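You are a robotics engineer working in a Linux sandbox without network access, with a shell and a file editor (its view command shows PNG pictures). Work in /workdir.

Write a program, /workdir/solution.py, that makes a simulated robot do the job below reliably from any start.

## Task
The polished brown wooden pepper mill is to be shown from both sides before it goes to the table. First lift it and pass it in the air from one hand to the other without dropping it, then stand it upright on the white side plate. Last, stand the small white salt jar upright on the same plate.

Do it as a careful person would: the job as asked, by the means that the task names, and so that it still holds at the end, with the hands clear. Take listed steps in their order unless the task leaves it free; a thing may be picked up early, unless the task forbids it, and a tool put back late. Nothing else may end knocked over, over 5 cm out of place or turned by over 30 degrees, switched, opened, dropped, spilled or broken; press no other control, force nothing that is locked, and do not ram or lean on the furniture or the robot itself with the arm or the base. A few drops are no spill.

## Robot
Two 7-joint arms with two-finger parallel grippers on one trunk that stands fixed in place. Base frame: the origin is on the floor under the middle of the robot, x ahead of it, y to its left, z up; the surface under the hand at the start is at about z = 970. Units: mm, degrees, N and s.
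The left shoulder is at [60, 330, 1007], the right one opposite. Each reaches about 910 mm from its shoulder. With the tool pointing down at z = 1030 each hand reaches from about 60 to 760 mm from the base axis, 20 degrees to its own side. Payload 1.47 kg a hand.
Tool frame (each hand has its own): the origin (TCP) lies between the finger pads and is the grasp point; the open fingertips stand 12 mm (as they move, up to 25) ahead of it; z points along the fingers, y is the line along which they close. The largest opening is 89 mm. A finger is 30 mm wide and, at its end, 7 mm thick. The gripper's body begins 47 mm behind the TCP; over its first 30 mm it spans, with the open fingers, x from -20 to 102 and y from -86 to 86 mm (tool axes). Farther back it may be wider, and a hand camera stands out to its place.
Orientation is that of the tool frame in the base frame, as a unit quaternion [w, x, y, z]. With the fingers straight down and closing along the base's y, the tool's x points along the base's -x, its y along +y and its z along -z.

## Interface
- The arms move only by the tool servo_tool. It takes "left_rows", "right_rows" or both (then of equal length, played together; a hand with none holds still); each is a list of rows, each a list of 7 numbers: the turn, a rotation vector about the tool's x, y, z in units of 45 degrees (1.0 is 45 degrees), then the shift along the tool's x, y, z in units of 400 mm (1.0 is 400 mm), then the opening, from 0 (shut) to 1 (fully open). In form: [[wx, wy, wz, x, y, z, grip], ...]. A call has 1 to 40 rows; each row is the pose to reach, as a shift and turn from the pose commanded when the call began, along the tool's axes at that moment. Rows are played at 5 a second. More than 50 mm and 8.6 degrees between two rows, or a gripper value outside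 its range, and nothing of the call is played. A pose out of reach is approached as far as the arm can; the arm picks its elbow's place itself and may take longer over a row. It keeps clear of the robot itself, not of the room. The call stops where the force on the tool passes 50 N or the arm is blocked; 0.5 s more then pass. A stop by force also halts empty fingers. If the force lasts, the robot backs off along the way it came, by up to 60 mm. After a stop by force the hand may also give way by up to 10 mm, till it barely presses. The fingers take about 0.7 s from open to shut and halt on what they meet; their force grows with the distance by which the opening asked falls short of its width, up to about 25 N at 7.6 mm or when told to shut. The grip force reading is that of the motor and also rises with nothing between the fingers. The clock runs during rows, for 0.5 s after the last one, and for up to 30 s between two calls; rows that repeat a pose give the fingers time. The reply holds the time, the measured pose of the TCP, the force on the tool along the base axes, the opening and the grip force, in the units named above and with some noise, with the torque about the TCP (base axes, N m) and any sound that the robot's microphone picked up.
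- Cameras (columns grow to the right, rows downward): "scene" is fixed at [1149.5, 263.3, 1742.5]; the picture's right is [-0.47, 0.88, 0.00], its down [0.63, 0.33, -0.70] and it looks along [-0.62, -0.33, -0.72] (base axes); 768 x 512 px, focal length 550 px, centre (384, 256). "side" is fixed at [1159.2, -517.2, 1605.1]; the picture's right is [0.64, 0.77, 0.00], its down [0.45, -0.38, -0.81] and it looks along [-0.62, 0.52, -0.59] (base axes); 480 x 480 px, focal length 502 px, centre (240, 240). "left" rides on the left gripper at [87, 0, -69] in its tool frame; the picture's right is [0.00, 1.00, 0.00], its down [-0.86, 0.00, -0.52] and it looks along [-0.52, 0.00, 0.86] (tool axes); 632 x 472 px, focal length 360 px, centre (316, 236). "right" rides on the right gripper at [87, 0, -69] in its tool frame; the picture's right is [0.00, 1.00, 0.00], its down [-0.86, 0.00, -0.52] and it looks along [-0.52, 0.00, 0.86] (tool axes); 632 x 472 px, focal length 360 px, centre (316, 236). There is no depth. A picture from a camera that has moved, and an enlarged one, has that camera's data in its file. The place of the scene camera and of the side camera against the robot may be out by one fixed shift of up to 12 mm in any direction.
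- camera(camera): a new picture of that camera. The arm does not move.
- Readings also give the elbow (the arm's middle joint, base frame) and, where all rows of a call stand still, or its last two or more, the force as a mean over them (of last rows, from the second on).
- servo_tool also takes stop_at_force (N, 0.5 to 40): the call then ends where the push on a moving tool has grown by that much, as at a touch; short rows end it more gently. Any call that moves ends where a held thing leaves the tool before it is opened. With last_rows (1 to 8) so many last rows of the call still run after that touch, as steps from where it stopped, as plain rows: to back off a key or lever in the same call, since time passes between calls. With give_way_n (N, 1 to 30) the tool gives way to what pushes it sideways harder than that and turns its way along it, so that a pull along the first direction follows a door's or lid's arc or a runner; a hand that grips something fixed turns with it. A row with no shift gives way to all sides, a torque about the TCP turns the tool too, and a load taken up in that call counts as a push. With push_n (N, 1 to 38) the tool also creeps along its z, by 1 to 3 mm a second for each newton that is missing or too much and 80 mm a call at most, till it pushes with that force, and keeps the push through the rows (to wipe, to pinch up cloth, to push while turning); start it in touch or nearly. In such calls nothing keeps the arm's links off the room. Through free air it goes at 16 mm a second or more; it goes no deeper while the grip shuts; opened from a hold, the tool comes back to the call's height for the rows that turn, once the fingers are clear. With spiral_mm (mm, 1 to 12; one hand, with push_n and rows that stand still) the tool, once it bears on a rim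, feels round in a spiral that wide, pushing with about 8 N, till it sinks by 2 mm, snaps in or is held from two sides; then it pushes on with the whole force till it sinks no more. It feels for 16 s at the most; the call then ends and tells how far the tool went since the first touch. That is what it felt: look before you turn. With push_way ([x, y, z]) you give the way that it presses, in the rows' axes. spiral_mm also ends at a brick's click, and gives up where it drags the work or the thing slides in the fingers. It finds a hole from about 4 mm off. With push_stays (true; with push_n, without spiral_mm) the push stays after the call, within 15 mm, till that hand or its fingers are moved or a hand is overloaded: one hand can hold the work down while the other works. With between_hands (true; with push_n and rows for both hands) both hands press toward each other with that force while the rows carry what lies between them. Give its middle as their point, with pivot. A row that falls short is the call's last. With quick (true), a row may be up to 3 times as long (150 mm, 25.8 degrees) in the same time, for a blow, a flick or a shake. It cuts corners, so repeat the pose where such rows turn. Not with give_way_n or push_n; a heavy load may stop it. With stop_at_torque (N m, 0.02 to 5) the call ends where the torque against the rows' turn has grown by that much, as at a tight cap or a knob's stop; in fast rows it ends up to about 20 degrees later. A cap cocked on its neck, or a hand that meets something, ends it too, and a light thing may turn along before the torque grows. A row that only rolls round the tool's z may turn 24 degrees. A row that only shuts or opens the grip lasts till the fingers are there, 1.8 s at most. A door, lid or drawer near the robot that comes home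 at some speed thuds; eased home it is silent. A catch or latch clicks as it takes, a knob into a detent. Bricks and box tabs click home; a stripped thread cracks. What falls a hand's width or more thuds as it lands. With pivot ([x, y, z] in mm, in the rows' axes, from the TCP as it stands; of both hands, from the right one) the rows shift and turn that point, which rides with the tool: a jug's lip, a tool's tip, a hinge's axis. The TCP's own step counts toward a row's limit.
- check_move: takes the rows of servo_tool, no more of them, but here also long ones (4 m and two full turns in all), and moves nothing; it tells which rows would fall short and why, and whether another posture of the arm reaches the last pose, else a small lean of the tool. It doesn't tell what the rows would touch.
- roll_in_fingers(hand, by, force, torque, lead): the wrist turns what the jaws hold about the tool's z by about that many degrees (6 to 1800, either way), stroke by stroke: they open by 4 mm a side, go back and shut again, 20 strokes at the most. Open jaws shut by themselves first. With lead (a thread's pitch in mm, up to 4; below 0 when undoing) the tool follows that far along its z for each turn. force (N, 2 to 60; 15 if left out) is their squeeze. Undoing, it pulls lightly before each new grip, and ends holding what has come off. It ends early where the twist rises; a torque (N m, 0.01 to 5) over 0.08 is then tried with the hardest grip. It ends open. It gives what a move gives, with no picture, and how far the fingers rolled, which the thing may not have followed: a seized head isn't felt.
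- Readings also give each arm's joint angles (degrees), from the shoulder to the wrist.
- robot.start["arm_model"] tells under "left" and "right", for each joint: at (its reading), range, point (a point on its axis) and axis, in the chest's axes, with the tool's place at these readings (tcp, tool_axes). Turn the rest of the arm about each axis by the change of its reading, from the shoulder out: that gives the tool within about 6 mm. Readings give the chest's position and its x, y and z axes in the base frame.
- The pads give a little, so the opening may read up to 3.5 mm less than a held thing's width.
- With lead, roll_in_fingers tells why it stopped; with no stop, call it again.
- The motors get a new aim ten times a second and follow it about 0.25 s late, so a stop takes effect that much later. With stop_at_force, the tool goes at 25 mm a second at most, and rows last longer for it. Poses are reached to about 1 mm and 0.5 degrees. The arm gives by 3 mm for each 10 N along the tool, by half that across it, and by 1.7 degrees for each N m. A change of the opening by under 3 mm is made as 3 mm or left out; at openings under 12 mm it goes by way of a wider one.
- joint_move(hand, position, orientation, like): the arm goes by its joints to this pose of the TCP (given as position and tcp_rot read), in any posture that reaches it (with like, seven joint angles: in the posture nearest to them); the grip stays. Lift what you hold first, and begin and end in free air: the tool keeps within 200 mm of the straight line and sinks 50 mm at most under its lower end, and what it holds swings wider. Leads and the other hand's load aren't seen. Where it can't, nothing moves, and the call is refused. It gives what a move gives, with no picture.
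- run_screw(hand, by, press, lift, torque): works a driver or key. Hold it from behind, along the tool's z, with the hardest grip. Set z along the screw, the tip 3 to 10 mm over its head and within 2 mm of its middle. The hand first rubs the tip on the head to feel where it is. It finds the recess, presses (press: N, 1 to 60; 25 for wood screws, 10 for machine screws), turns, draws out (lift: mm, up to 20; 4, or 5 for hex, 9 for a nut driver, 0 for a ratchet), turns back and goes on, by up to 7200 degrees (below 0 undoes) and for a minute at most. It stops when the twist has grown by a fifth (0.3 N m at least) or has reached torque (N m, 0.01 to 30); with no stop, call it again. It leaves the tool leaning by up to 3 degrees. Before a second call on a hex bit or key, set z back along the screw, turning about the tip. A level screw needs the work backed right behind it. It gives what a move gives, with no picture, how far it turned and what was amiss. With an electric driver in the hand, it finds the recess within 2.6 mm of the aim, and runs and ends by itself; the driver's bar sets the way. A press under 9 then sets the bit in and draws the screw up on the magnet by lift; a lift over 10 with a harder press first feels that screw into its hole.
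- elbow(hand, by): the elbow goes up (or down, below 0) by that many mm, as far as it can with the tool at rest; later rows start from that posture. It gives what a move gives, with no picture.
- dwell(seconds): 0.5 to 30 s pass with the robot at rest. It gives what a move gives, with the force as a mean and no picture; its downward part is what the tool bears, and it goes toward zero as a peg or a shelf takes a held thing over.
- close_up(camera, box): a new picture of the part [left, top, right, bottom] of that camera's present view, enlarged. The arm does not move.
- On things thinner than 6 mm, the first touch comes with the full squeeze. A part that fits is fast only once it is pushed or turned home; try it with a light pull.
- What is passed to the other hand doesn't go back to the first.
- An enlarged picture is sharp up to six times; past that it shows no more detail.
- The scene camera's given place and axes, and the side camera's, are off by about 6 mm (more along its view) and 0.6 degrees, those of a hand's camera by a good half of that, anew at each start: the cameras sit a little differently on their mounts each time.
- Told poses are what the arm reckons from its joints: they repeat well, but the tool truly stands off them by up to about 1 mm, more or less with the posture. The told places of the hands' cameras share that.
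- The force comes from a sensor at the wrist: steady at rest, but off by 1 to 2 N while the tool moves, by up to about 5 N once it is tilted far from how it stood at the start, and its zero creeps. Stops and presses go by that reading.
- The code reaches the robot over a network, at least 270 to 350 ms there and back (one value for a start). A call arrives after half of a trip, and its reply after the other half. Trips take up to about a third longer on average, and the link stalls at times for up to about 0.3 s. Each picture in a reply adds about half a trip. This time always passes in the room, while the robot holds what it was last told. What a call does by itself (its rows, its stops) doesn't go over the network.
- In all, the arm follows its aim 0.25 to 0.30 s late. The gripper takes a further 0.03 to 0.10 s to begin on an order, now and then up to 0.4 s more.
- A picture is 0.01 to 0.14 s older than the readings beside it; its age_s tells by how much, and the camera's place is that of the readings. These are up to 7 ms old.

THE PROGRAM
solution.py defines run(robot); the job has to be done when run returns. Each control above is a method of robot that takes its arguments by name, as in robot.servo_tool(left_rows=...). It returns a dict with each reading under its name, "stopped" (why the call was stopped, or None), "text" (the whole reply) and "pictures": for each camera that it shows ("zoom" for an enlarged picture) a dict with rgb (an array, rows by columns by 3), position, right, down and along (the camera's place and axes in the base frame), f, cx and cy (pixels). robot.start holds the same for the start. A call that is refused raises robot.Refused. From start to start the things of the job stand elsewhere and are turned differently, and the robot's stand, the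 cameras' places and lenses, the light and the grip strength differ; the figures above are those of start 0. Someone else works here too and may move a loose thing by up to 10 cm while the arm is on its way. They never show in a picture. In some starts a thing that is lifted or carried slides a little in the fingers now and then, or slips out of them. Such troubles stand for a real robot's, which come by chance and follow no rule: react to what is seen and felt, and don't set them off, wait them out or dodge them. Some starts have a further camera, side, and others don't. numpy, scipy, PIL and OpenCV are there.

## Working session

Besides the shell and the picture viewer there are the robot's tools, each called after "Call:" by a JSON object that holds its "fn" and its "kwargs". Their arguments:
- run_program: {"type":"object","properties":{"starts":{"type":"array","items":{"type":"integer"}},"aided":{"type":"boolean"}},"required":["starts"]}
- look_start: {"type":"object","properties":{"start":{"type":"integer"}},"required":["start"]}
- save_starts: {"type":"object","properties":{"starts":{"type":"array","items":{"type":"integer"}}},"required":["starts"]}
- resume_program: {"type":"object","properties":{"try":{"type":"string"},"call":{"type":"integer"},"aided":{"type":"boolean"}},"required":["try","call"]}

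Start 0 reads:
time_s: 0.0
left_position: [286.5, 143.1, 1314.7]
left_tcp_rot: [0.0, 0.0, 1.0, 0.0]
left_force: [0.0, 0.0, 0.0]
left_moment: [0.0, 0.0, 0.0]
left_grip_width: 88.9
left_grasp_force: 0.1
left_joint angles: [47.8, -14.3, -5.6, 69.7, -1.7, 124.5, -138.6]
left_elbow: [49.2, 349.0, 1304.0]
right_position: [292.3, -130.9, 1303.2]
right_tcp_rot: [0.0, -0.001, 1.0, 0.0]
right_force: [0.0, 0.0, 0.0]
right_moment: [0.0, 0.0, 0.0]
right_grip_width: 88.9
right_grasp_force: 0.0
right_joint angles: [42.1, -14.2, -1.0, 72.4, -0.3, 121.7, -139.1]
right_elbow: [45.1, -345.0, 1304.0]
chest position: [-0.2, -0.0, 1007.1]
chest axes: [[1.0, 0.0004, 0.0], [-0.0004, 1.0, 0.0], [0.0, 0.0, 1.0]]
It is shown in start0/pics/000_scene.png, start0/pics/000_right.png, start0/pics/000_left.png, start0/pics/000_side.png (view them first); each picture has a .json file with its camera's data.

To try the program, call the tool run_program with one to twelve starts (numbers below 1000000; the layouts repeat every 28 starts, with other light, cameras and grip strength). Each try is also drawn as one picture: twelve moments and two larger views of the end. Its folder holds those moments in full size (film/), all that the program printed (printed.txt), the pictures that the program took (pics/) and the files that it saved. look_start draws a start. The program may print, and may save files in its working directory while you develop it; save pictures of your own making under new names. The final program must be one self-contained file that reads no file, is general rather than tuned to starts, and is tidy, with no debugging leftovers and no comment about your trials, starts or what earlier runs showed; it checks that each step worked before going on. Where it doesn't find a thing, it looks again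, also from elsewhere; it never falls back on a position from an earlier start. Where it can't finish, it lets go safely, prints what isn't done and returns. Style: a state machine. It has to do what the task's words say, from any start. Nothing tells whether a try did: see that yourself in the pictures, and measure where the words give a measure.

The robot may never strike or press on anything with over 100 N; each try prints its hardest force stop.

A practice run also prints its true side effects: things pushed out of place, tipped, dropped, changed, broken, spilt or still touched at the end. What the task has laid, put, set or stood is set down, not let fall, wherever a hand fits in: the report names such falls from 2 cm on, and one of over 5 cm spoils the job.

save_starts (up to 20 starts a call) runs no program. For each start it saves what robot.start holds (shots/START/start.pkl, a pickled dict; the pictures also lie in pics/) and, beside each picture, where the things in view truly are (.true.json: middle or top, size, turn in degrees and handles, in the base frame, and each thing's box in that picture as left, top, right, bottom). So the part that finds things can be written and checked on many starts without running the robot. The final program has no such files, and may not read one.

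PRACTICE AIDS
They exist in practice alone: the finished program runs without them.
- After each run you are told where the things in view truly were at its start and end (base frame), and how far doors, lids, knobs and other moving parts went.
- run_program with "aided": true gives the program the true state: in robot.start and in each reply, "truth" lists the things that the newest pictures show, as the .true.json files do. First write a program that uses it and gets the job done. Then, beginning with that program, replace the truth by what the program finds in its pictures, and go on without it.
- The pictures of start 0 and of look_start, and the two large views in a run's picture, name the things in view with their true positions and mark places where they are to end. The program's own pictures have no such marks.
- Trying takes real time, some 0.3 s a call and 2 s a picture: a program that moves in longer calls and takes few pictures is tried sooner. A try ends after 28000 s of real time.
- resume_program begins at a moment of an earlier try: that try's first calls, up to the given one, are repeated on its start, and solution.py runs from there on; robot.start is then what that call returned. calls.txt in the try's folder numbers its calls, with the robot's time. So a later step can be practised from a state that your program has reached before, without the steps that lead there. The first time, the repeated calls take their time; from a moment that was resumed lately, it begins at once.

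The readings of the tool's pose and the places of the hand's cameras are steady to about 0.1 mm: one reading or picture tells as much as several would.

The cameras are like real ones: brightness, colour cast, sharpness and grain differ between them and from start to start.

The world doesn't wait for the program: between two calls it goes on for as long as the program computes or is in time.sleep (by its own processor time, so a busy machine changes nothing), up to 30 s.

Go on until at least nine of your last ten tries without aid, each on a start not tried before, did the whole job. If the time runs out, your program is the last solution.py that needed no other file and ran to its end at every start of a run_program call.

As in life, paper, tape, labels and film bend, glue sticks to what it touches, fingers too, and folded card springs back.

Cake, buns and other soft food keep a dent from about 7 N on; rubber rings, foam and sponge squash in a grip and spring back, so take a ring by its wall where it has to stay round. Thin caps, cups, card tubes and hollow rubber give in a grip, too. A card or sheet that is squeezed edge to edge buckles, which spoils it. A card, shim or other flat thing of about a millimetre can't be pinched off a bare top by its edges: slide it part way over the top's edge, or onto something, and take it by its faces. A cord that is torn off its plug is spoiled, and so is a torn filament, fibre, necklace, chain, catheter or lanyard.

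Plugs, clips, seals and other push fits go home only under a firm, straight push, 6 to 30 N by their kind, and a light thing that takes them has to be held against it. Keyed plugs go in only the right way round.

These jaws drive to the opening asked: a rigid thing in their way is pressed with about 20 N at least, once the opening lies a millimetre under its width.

```bash
cd /workdir; ls -laR . | head -50; for f in start0/pics/*.json; do echo $f; cat $f; echo; done; nproc; free -g; python3 -c "import cv2, scipy, numpy; print(cv2.__version__, scipy.__version__, numpy.__version__)"; pip list 2>/dev/null
```

```text
.:
total 16
drwxr-xr-x  4 agent agent 4096 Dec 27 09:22 .
drwxr-xr-x 22 root  root  4096 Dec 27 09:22 ..
drwxr-xr-x  2 agent agent 4096 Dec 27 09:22 pics
drwxr-xr-x  3 agent agent 4096 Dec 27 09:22 start0

./pics:
total 8
drwxr-xr-x 2 agent agent 4096 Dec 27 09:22 .
drwxr-xr-x 4 agent agent 4096 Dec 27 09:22 ..

./start0:
total 12
drwxr-xr-x 3 agent agent 4096 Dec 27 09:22 .
drwxr-xr-x 4 agent agent 4096 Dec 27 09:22 ..
drwxr-xr-x 2 agent agent 4096 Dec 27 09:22 pics

./start0/pics:
total 1692
drwxr-xr-x 2 agent agent   4096 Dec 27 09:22 .
drwxr-xr-x 3 agent agent   4096 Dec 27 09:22 ..
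-rw-r--r-- 1 agent agent    195 Jan  1  1970 000_left.json
-rw-r--r-- 1 agent agent 412218 Jan  1  1970 000_left.png
-rw-r--r-- 1 agent agent    196 Jan  1  1970 000_right.json
-rw-r--r-- 1 agent agent 381052 Jan  1  1970 000_right.png
-rw-r--r-- 1 agent agent    197 Jan  1  1970 000_scene.json
-rw-r--r-- 1 agent agent 546989 Jan  1  1970 000_scene.png
-rw-r--r-- 1 agent agent    196 Jan  1  1970 000_side.json
-rw-r--r-- 1 agent agent 356426 Jan  1  1970 000_side.png
start0/pics/000_left.json
{"position": [200.8, 143.0, 1383.4], "right": [-0.0005, 1.0, -0.0008], "down": [0.8568, 0.0009, 0.5157], "along": [0.5157, -0.0004, -0.8568], "f": 360.2, "cx": 316.0, "cy": 236.0, "age_s": 0.042}
start0/pics/000_right.json
{"position": [205.2, -129.5, 1372.1], "right": [-0.0013, 1.0, -0.0011], "down": [0.8564, 0.0018, 0.5163], "along": [0.5163, -0.0003, -0.8564], "f": 360.2, "cx": 316.0, "cy": 236.0, "age_s": 0.045}
start0/pics/000_scene.json
{"position": [1149.5, 263.3, 1742.5], "right": [-0.4671, 0.8842, 0.0], "down": [0.6334, 0.3346, -0.6977], "along": [-0.6169, -0.3259, -0.7164], "f": 550.5, "cx": 384.0, "cy": 256.0, "age_s": 0.057}
start0/pics/000_side.json
{"position": [1159.2, -517.2, 1605.1], "right": [0.6416, 0.767, 0.0], "down": [0.4525, -0.3785, -0.8075], "along": [-0.6193, 0.5181, -0.5899], "f": 501.6, "cx": 240.0, "cy": 240.0, "age_s": 0.116}
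2
               total        used        free      shared  buff/cache   available
Mem:               3           0           3           0           0           3
Swap:              0           0           0
4.12.0 1.16.1 2.3.5
```

View /workdir/start0/pics/000_scene.png

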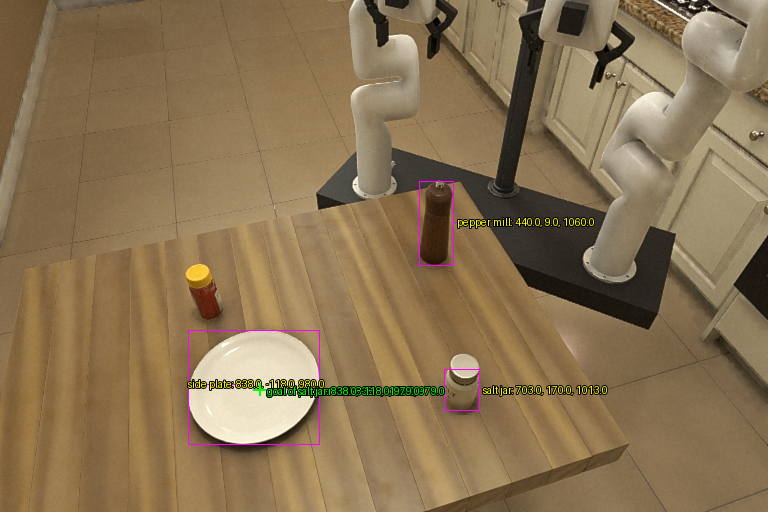

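View /workdir/start0/pics/000_right.png

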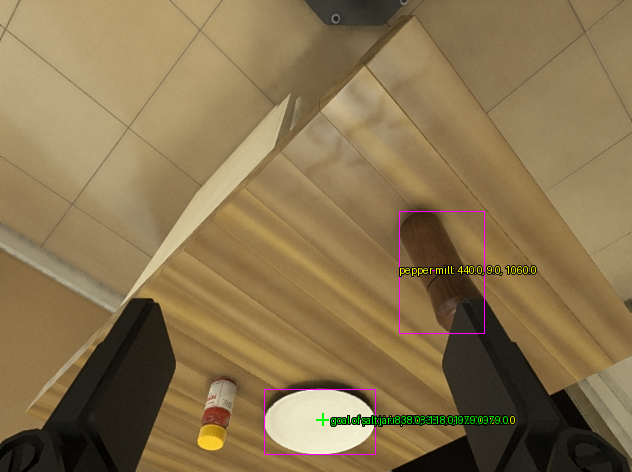

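View /workdir/start0/pics/000_left.png

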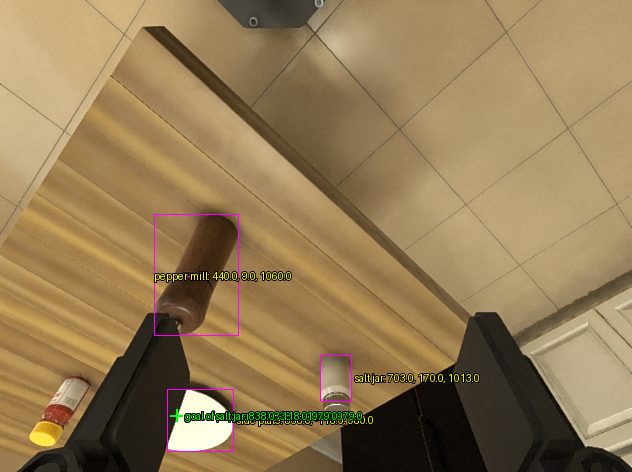

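View /workdir/start0/pics/000_side.png

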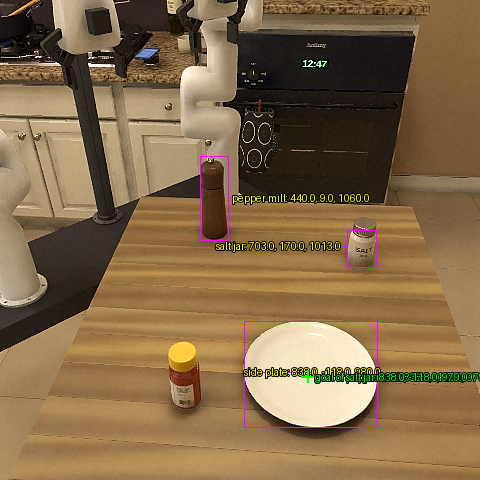

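Call:
{"fn": "save_starts", "kwargs": {"starts": [0,1,2,3,4,5,6,7,8,9,10,11,12,13,14,15,16,17,18,19]}}

```text
shots/0: start.pkl, pics/000_scene.true.json, pics/000_right.true.json, pics/000_left.true.json, pics/000_side.true.json
shots/1: start.pkl, pics/000_scene.true.json, pics/000_right.true.json, pics/000_left.true.json, pics/000_side.true.json
shots/2: start.pkl, pics/000_scene.true.json, pics/000_right.true.json, pics/000_left.true.json, pics/000_side.true.json
shots/3: start.pkl, pics/000_scene.true.json, pics/000_right.true.json, pics/000_left.true.json, pics/000_side.true.json
shots/4: start.pkl, pics/000_scene.true.json, pics/000_right.true.json, pics/000_left.true.json, pics/000_side.true.json
shots/5: start.pkl, pics/000_scene.true.json, pics/000_right.true.json, pics/000_left.true.json, pics/000_side.true.json
shots/6: start.pkl, pics/000_scene.true.json, pics/000_right.true.json, pics/000_left.true.json, pics/000_side.true.json
shots/7: start.pkl, pics/000_scene.true.json, pics/000_right.true.json, pics/000_left.true.json, pics/000_side.true.json
shots/8: start.pkl, pics/000_scene.true.json, pics/000_right.true.json, pics/000_left.true.json, pics/000_side.true.json
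shots/9: start.pkl, pics/000_scene.true.json, pics/000_right.true.json, pics/000_left.true.json, pics/000_side.true.json
shots/10: start.pkl, pics/000_scene.true.json, pics/000_right.true.json, pics/000_left.true.json, pics/000_side.true.json
shots/11: start.pkl, pics/000_scene.true.json, pics/000_right.true.json, pics/000_left.true.json, pics/000_side.true.json
shots/12: start.pkl, pics/000_scene.true.json, pics/000_right.true.json, pics/000_left.true.json, pics/000_side.true.json
shots/13: start.pkl, pics/000_scene.true.json, pics/000_right.true.json, pics/000_left.true.json, pics/000_side.true.json
shots/14: start.pkl, pics/000_scene.true.json, pics/000_right.true.json, pics/000_left.true.json, pics/000_side.true.json
shots/15: start.pkl, pics/000_scene.true.json, pics/000_right.true.json, pics/000_left.true.json, pics/000_side.true.json
shots/16: start.pkl, pics/000_scene.true.json, pics/000_right.true.json, pics/000_left.true.json, pics/000_side.true.json
shots/17: start.pkl, pics/000_scene.true.json, pics/000_right.true.json, pics/000_left.true.json, pics/000_side.true.json
shots/18: start.pkl, pics/000_scene.true.json, pics/000_right.true.json, pics/000_left.true.json, pics/000_side.true.json
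shots/19: start.pkl, pics/000_scene.true.json, pics/000_right.true.json, pics/000_left.true.json, pics/000_side.true.json
```

```bash
cd /workdir; ls -R shots/0; for f in shots/0/pics/*.true.json; do echo $f; cat $f; echo; done; python3 -c "
import pickle, numpy as np
s=pickle.load(open('shots/0/start.pkl','rb'))
for k,v in s.items():
    if k=='pictures':
        for c,p in v.items():
            print(c,{a:(b.shape if a=='rgb' else b) for a,b in p.items()})
    else: print(repr(k),v)
"
```

```text
shots/0:
pics
start.pkl

shots/0/pics:
000_left.json
000_left.png
000_left.true.json
000_right.json
000_right.png
000_right.true.json
000_scene.json
000_scene.png
000_scene.true.json
000_side.json
000_side.png
000_side.true.json
shots/0/pics/000_left.true.json
{"time_s": 0.0, "things": [{"name": "pepper mill", "centre": [440.0, 9.0, 1060.0], "size": [56.0, 56.0, 180.0], "yaw": -51.0, "tilt": 0, "foot_top_z": [970.0, 1150.0], "box": [154, 214, 238, 335]}, {"name": "side plate", "centre": [838.0, -118.0, 980.0], "size": [200.0, 197.0, 20.0], "yaw": 134.0, "tilt": 0, "foot_top_z": [970.0, 990.0], "box": [167, 389, 233, 451]}, {"name": "salt jar", "centre": [703.0, 170.0, 1013.0], "size": [48.0, 48.0, 86.0], "yaw": 52.0, "tilt": 0, "foot_top_z": [970.0, 1056.0], "box": [320, 355, 351, 401]}]}
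shots/0/pics/000_right.true.json
{"time_s": 0.0, "things": [{"name": "pepper mill", "centre": [440.0, 9.0, 1060.0], "size": [56.0, 56.0, 180.0], "yaw": -51.0, "tilt": 0, "foot_top_z": [970.0, 1150.0], "box": [399, 211, 484, 333]}, {"name": "side plate", "centre": [838.0, -118.0, 980.0], "size": [200.0, 197.0, 20.0], "yaw": 134.0, "tilt": 0, "foot_top_z": [970.0, 990.0], "box": [264, 389, 375, 454]}, {"name": "salt jar", "centre": [703.0, 170.0, 1013.0], "size": [48.0, 48.0, 86.0], "yaw": 52.0, "tilt": 0, "foot_top_z": [970.0, 1056.0]}]}
shots/0/pics/000_scene.true.json
{"time_s": 0.0, "things": [{"name": "pepper mill", "centre": [440.0, 9.0, 1060.0], "size": [56.0, 56.0, 180.0], "yaw": -51.0, "tilt": 0, "foot_top_z": [970.0, 1150.0], "box": [419, 181, 453, 265]}, {"name": "side plate", "centre": [838.0, -118.0, 980.0], "size": [200.0, 197.0, 20.0], "yaw": 134.0, "tilt": 0, "foot_top_z": [970.0, 990.0], "box": [188, 330, 319, 444]}, {"name": "salt jar", "centre": [703.0, 170.0, 1013.0], "size": [48.0, 48.0, 86.0], "yaw": 52.0, "tilt": 0, "foot_top_z": [970.0, 1056.0], "box": [444, 369, 479, 410]}]}
shots/0/pics/000_side.true.json
{"time_s": 0.0, "things": [{"name": "pepper mill", "centre": [440.0, 9.0, 1060.0], "size": [56.0, 56.0, 180.0], "yaw": -51.0, "tilt": 0, "foot_top_z": [970.0, 1150.0], "box": [200, 156, 228, 240]}, {"name": "side plate", "centre": [838.0, -118.0, 980.0], "size": [200.0, 197.0, 20.0], "yaw": 134.0, "tilt": 0, "foot_top_z": [970.0, 990.0], "box": [244, 321, 377, 427]}, {"name": "salt jar", "centre": [703.0, 170.0, 1013.0], "size": [48.0, 48.0, 86.0], "yaw": 52.0, "tilt": 0, "foot_top_z": [970.0, 1056.0], "box": [347, 230, 376, 267]}]}
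'stopped' None
'text' time_s: 0.0
left_position: [286.5, 143.1, 1314.7]
left_tcp_rot: [0.0, 0.0, 1.0, 0.0]
left_force: [0.0, 0.0, 0.0]
left_moment: [0.0, 0.0, 0.0]
left_grip_width: 88.9
left_grasp_force: 0.1
left_joint angles: [47.8, -14.3, -5.6, 69.7, -1.7, 124.5, -138.6]
left_elbow: [49.2, 349.0, 1304.0]
right_position: [292.3, -130.9, 1303.2]
right_tcp_rot: [0.0, -0.001, 1.0, 0.0]
right_force: [0.0, 0.0, 0.0]
right_moment: [0.0, 0.0, 0.0]
right_grip_width: 88.9
right_grasp_force: 0.0
right_joint angles: [42.1, -14.2, -1.0, 72.4, -0.3, 121.7, -139.1]
right_elbow: [45.1, -345.0, 1304.0]
chest position: [-0.2, -0.0, 1007.1]
chest axes: [[1.0, 0.0004, 0.0], [-0.0004, 1.0, 0.0], [0.0, 0.0, 1.0]]
'time_s' 0.0
'left_position' [286.5, 143.1, 1314.7]
'left_tcp_rot' [0.0, 0.0, 1.0, 0.0]
'left_force' [0.0, 0.0, 0.0]
'left_moment' [0.0, 0.0, 0.0]
'left_grip_width' 88.9
'left_grasp_force' 0.1
'left_joint angles' [47.8, -14.3, -5.6, 69.7, -1.7, 124.5, -138.6]
'left_elbow' [49.2, 349.0, 1304.0]
'right_position' [292.3, -130.9, 1303.2]
'right_tcp_rot' [0.0, -0.001, 1.0, 0.0]
'right_force' [0.0, 0.0, 0.0]
'right_moment' [0.0, 0.0, 0.0]
'right_grip_width' 88.9
'right_grasp_force' 0.0
'right_joint angles' [42.1, -14.2, -1.0, 72.4, -0.3, 121.7, -139.1]
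'right_elbow' [45.1, -345.0, 1304.0]
'chest position' [-0.2, -0.0, 1007.1]
'chest axes' [[1.0, 0.0004, 0.0], [-0.0004, 1.0, 0.0], [0.0, 0.0, 1.0]]
scene {'position': array([1149.5,  263.3, 1742.5]), 'right': array([-0.4671,  0.8842,  0.    ]), 'down': array([ 0.6334,  0.3346, -0.6977]), 'along': array([-0.6169, -0.3259, -0.7164]), 'f': 550.5, 'cx': 384.0, 'cy': 256.0, 'age_s': 0.057, 'rgb': (512, 768, 3)}
right {'position': array([ 205.2, -129.5, 1372.1]), 'right': array([-0.0013,  1.    , -0.0011]), 'down': array([0.8564, 0.0018, 0.5163]), 'along': array([ 5.163e-01, -3.000e-04, -8.564e-01]), 'f': 360.2, 'cx': 316.0, 'cy': 236.0, 'age_s': 0.045, 'rgb': (472, 632, 3)}
left {'position': array([ 200.8,  143. , 1383.4]), 'right': array([-5.e-04,  1.e+00, -8.e-04]), 'down': array([0.8568, 0.0009, 0.5157]), 'along': array([ 5.157e-01, -4.000e-04, -8.568e-01]), 'f': 360.2, 'cx': 316.0, 'cy': 236.0, 'age_s': 0.042, 'rgb': (472, 632, 3)}
side {'position': array([1159.2, -517.2, 1605.1]), 'right': array([0.6416, 0.767 , 0.    ]), 'down': array([ 0.4525, -0.3785, -0.8075]), 'along': array([-0.6193,  0.5181, -0.5899]), 'f': 501.6, 'cx': 240.0, 'cy': 240.0, 'age_s': 0.116, 'rgb': (480, 480, 3)}
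'arm_model' {'left': {'at': [47.76, -14.26, -5.56, 69.73, -1.67, 124.48, -138.57], 'range': [[-175.0, 175.0], [-116.0, 118.0], [-175.0, 175.0], [-3.0, 181.0], [-175.0, 175.0], [-95.0, 178.0], [-175.0, 175.0]], 'point': [[60.0, 330.0, 0.0], [60.0, 330.0, 0.0], [11.5, 383.4, 284.0], [49.3, 349.4, 296.8], [229.6, 193.2, 554.5], [229.6, 193.2, 554.5], [286.6, 142.9, 457.5]], 'axis': [[0.0, 0.0, -1.0], [0.7404, 0.6722, 0.0], [0.1656, -0.1824, -0.9692], [0.6738, 0.7386, -0.0239], [-0.6182, 0.5457, -0.5658], [0.6617, 0.7498, 0.0002], [0.0002, -0.0004, 1.0]], 'slides': [False, False, False, False, False, False, False], 'tcp': [286.6, 143.0, 307.7], 'tool_axes': [[-1.0, -0.0001, 0.0002], [-0.0001, 1.0, 0.0004], [-0.0002, 0.0004, -1.0]]}, 'right': {'at': [42.07, -14.16, -1.01, 72.42, -0.3, 121.72, -139.12], 'range': [[-175.0, 175.0], [-116.0, 118.0], [-175.0, 175.0], [-3.0, 181.0], [-175.0, 175.0], [-95.0, 178.0], [-175.0, 175.0]], 'point': [[60.0, -330.0, 0.0], [60.0, -330.0, 0.0], [6.8, -378.0, 284.1], [45.2, -344.6, 296.9], [234.7, -180.8, 543.0], [234.7, -180.8, 543.0], [292.2, -130.9, 446.0]], 'axis': [[0.0, 0.0, 1.0], [-0.67, 0.7423, 0.0], [-0.1816, -0.1639, 0.9696], [-0.6572, 0.7537, 0.0043], [0.6425, 0.5572, 0.5261], [-0.6552, 0.7555, -0.0001], [0.0004, 0.0001, -1.0]], 'slides': [False, False, False, False, False, False, False], 'tcp': [292.2, -130.9, 296.3], 'tool_axes': [[-1.0, -0.0009, -0.0004], [-0.0009, 1.0, 0.0001], [0.0004, 0.0001, -1.0]]}}
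```

Call:
{"fn": "save_starts", "kwargs": {"starts": [20,21,22,23,24,25,26,27,28,29,30,31,32,33,34,35,36,37,38,39]}}

```text
shots/20: start.pkl, pics/000_scene.true.json, pics/000_right.true.json, pics/000_left.true.json, pics/000_side.true.json
shots/21: start.pkl, pics/000_scene.true.json, pics/000_right.true.json, pics/000_left.true.json, pics/000_side.true.json
shots/22: start.pkl, pics/000_scene.true.json, pics/000_right.true.json, pics/000_left.true.json, pics/000_side.true.json
shots/23: start.pkl, pics/000_scene.true.json, pics/000_right.true.json, pics/000_left.true.json, pics/000_side.true.json
shots/24: start.pkl, pics/000_scene.true.json, pics/000_right.true.json, pics/000_left.true.json, pics/000_side.true.json
shots/25: start.pkl, pics/000_scene.true.json, pics/000_right.true.json, pics/000_left.true.json, pics/000_side.true.json
shots/26: start.pkl, pics/000_scene.true.json, pics/000_right.true.json, pics/000_left.true.json, pics/000_side.true.json
shots/27: start.pkl, pics/000_scene.true.json, pics/000_right.true.json, pics/000_left.true.json, pics/000_side.true.json
shots/28: start.pkl, pics/000_scene.true.json, pics/000_right.true.json, pics/000_left.true.json, pics/000_side.true.json
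shots/29: start.pkl, pics/000_scene.true.json, pics/000_right.true.json, pics/000_left.true.json, pics/000_side.true.json
shots/30: start.pkl, pics/000_scene.true.json, pics/000_right.true.json, pics/000_left.true.json, pics/000_side.true.json
shots/31: start.pkl, pics/000_scene.true.json, pics/000_right.true.json, pics/000_left.true.json, pics/000_side.true.json
shots/32: start.pkl, pics/000_scene.true.json, pics/000_right.true.json, pics/000_left.true.json, pics/000_side.true.json
shots/33: start.pkl, pics/000_scene.true.json, pics/000_right.true.json, pics/000_left.true.json, pics/000_side.true.json
shots/34: start.pkl, pics/000_scene.true.json, pics/000_right.true.json, pics/000_left.true.json, pics/000_side.true.json
shots/35: start.pkl, pics/000_scene.true.json, pics/000_right.true.json, pics/000_left.true.json, pics/000_side.true.json
shots/36: start.pkl, pics/000_scene.true.json, pics/000_right.true.json, pics/000_left.true.json, pics/000_side.true.json
shots/37: start.pkl, pics/000_scene.true.json, pics/000_right.true.json, pics/000_left.true.json, pics/000_side.true.json
shots/38: start.pkl, pics/000_scene.true.json, pics/000_right.true.json, pics/000_left.true.json, pics/000_side.true.json
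shots/39: start.pkl, pics/000_scene.true.json, pics/000_right.true.json, pics/000_left.true.json, pics/000_side.true.json
```

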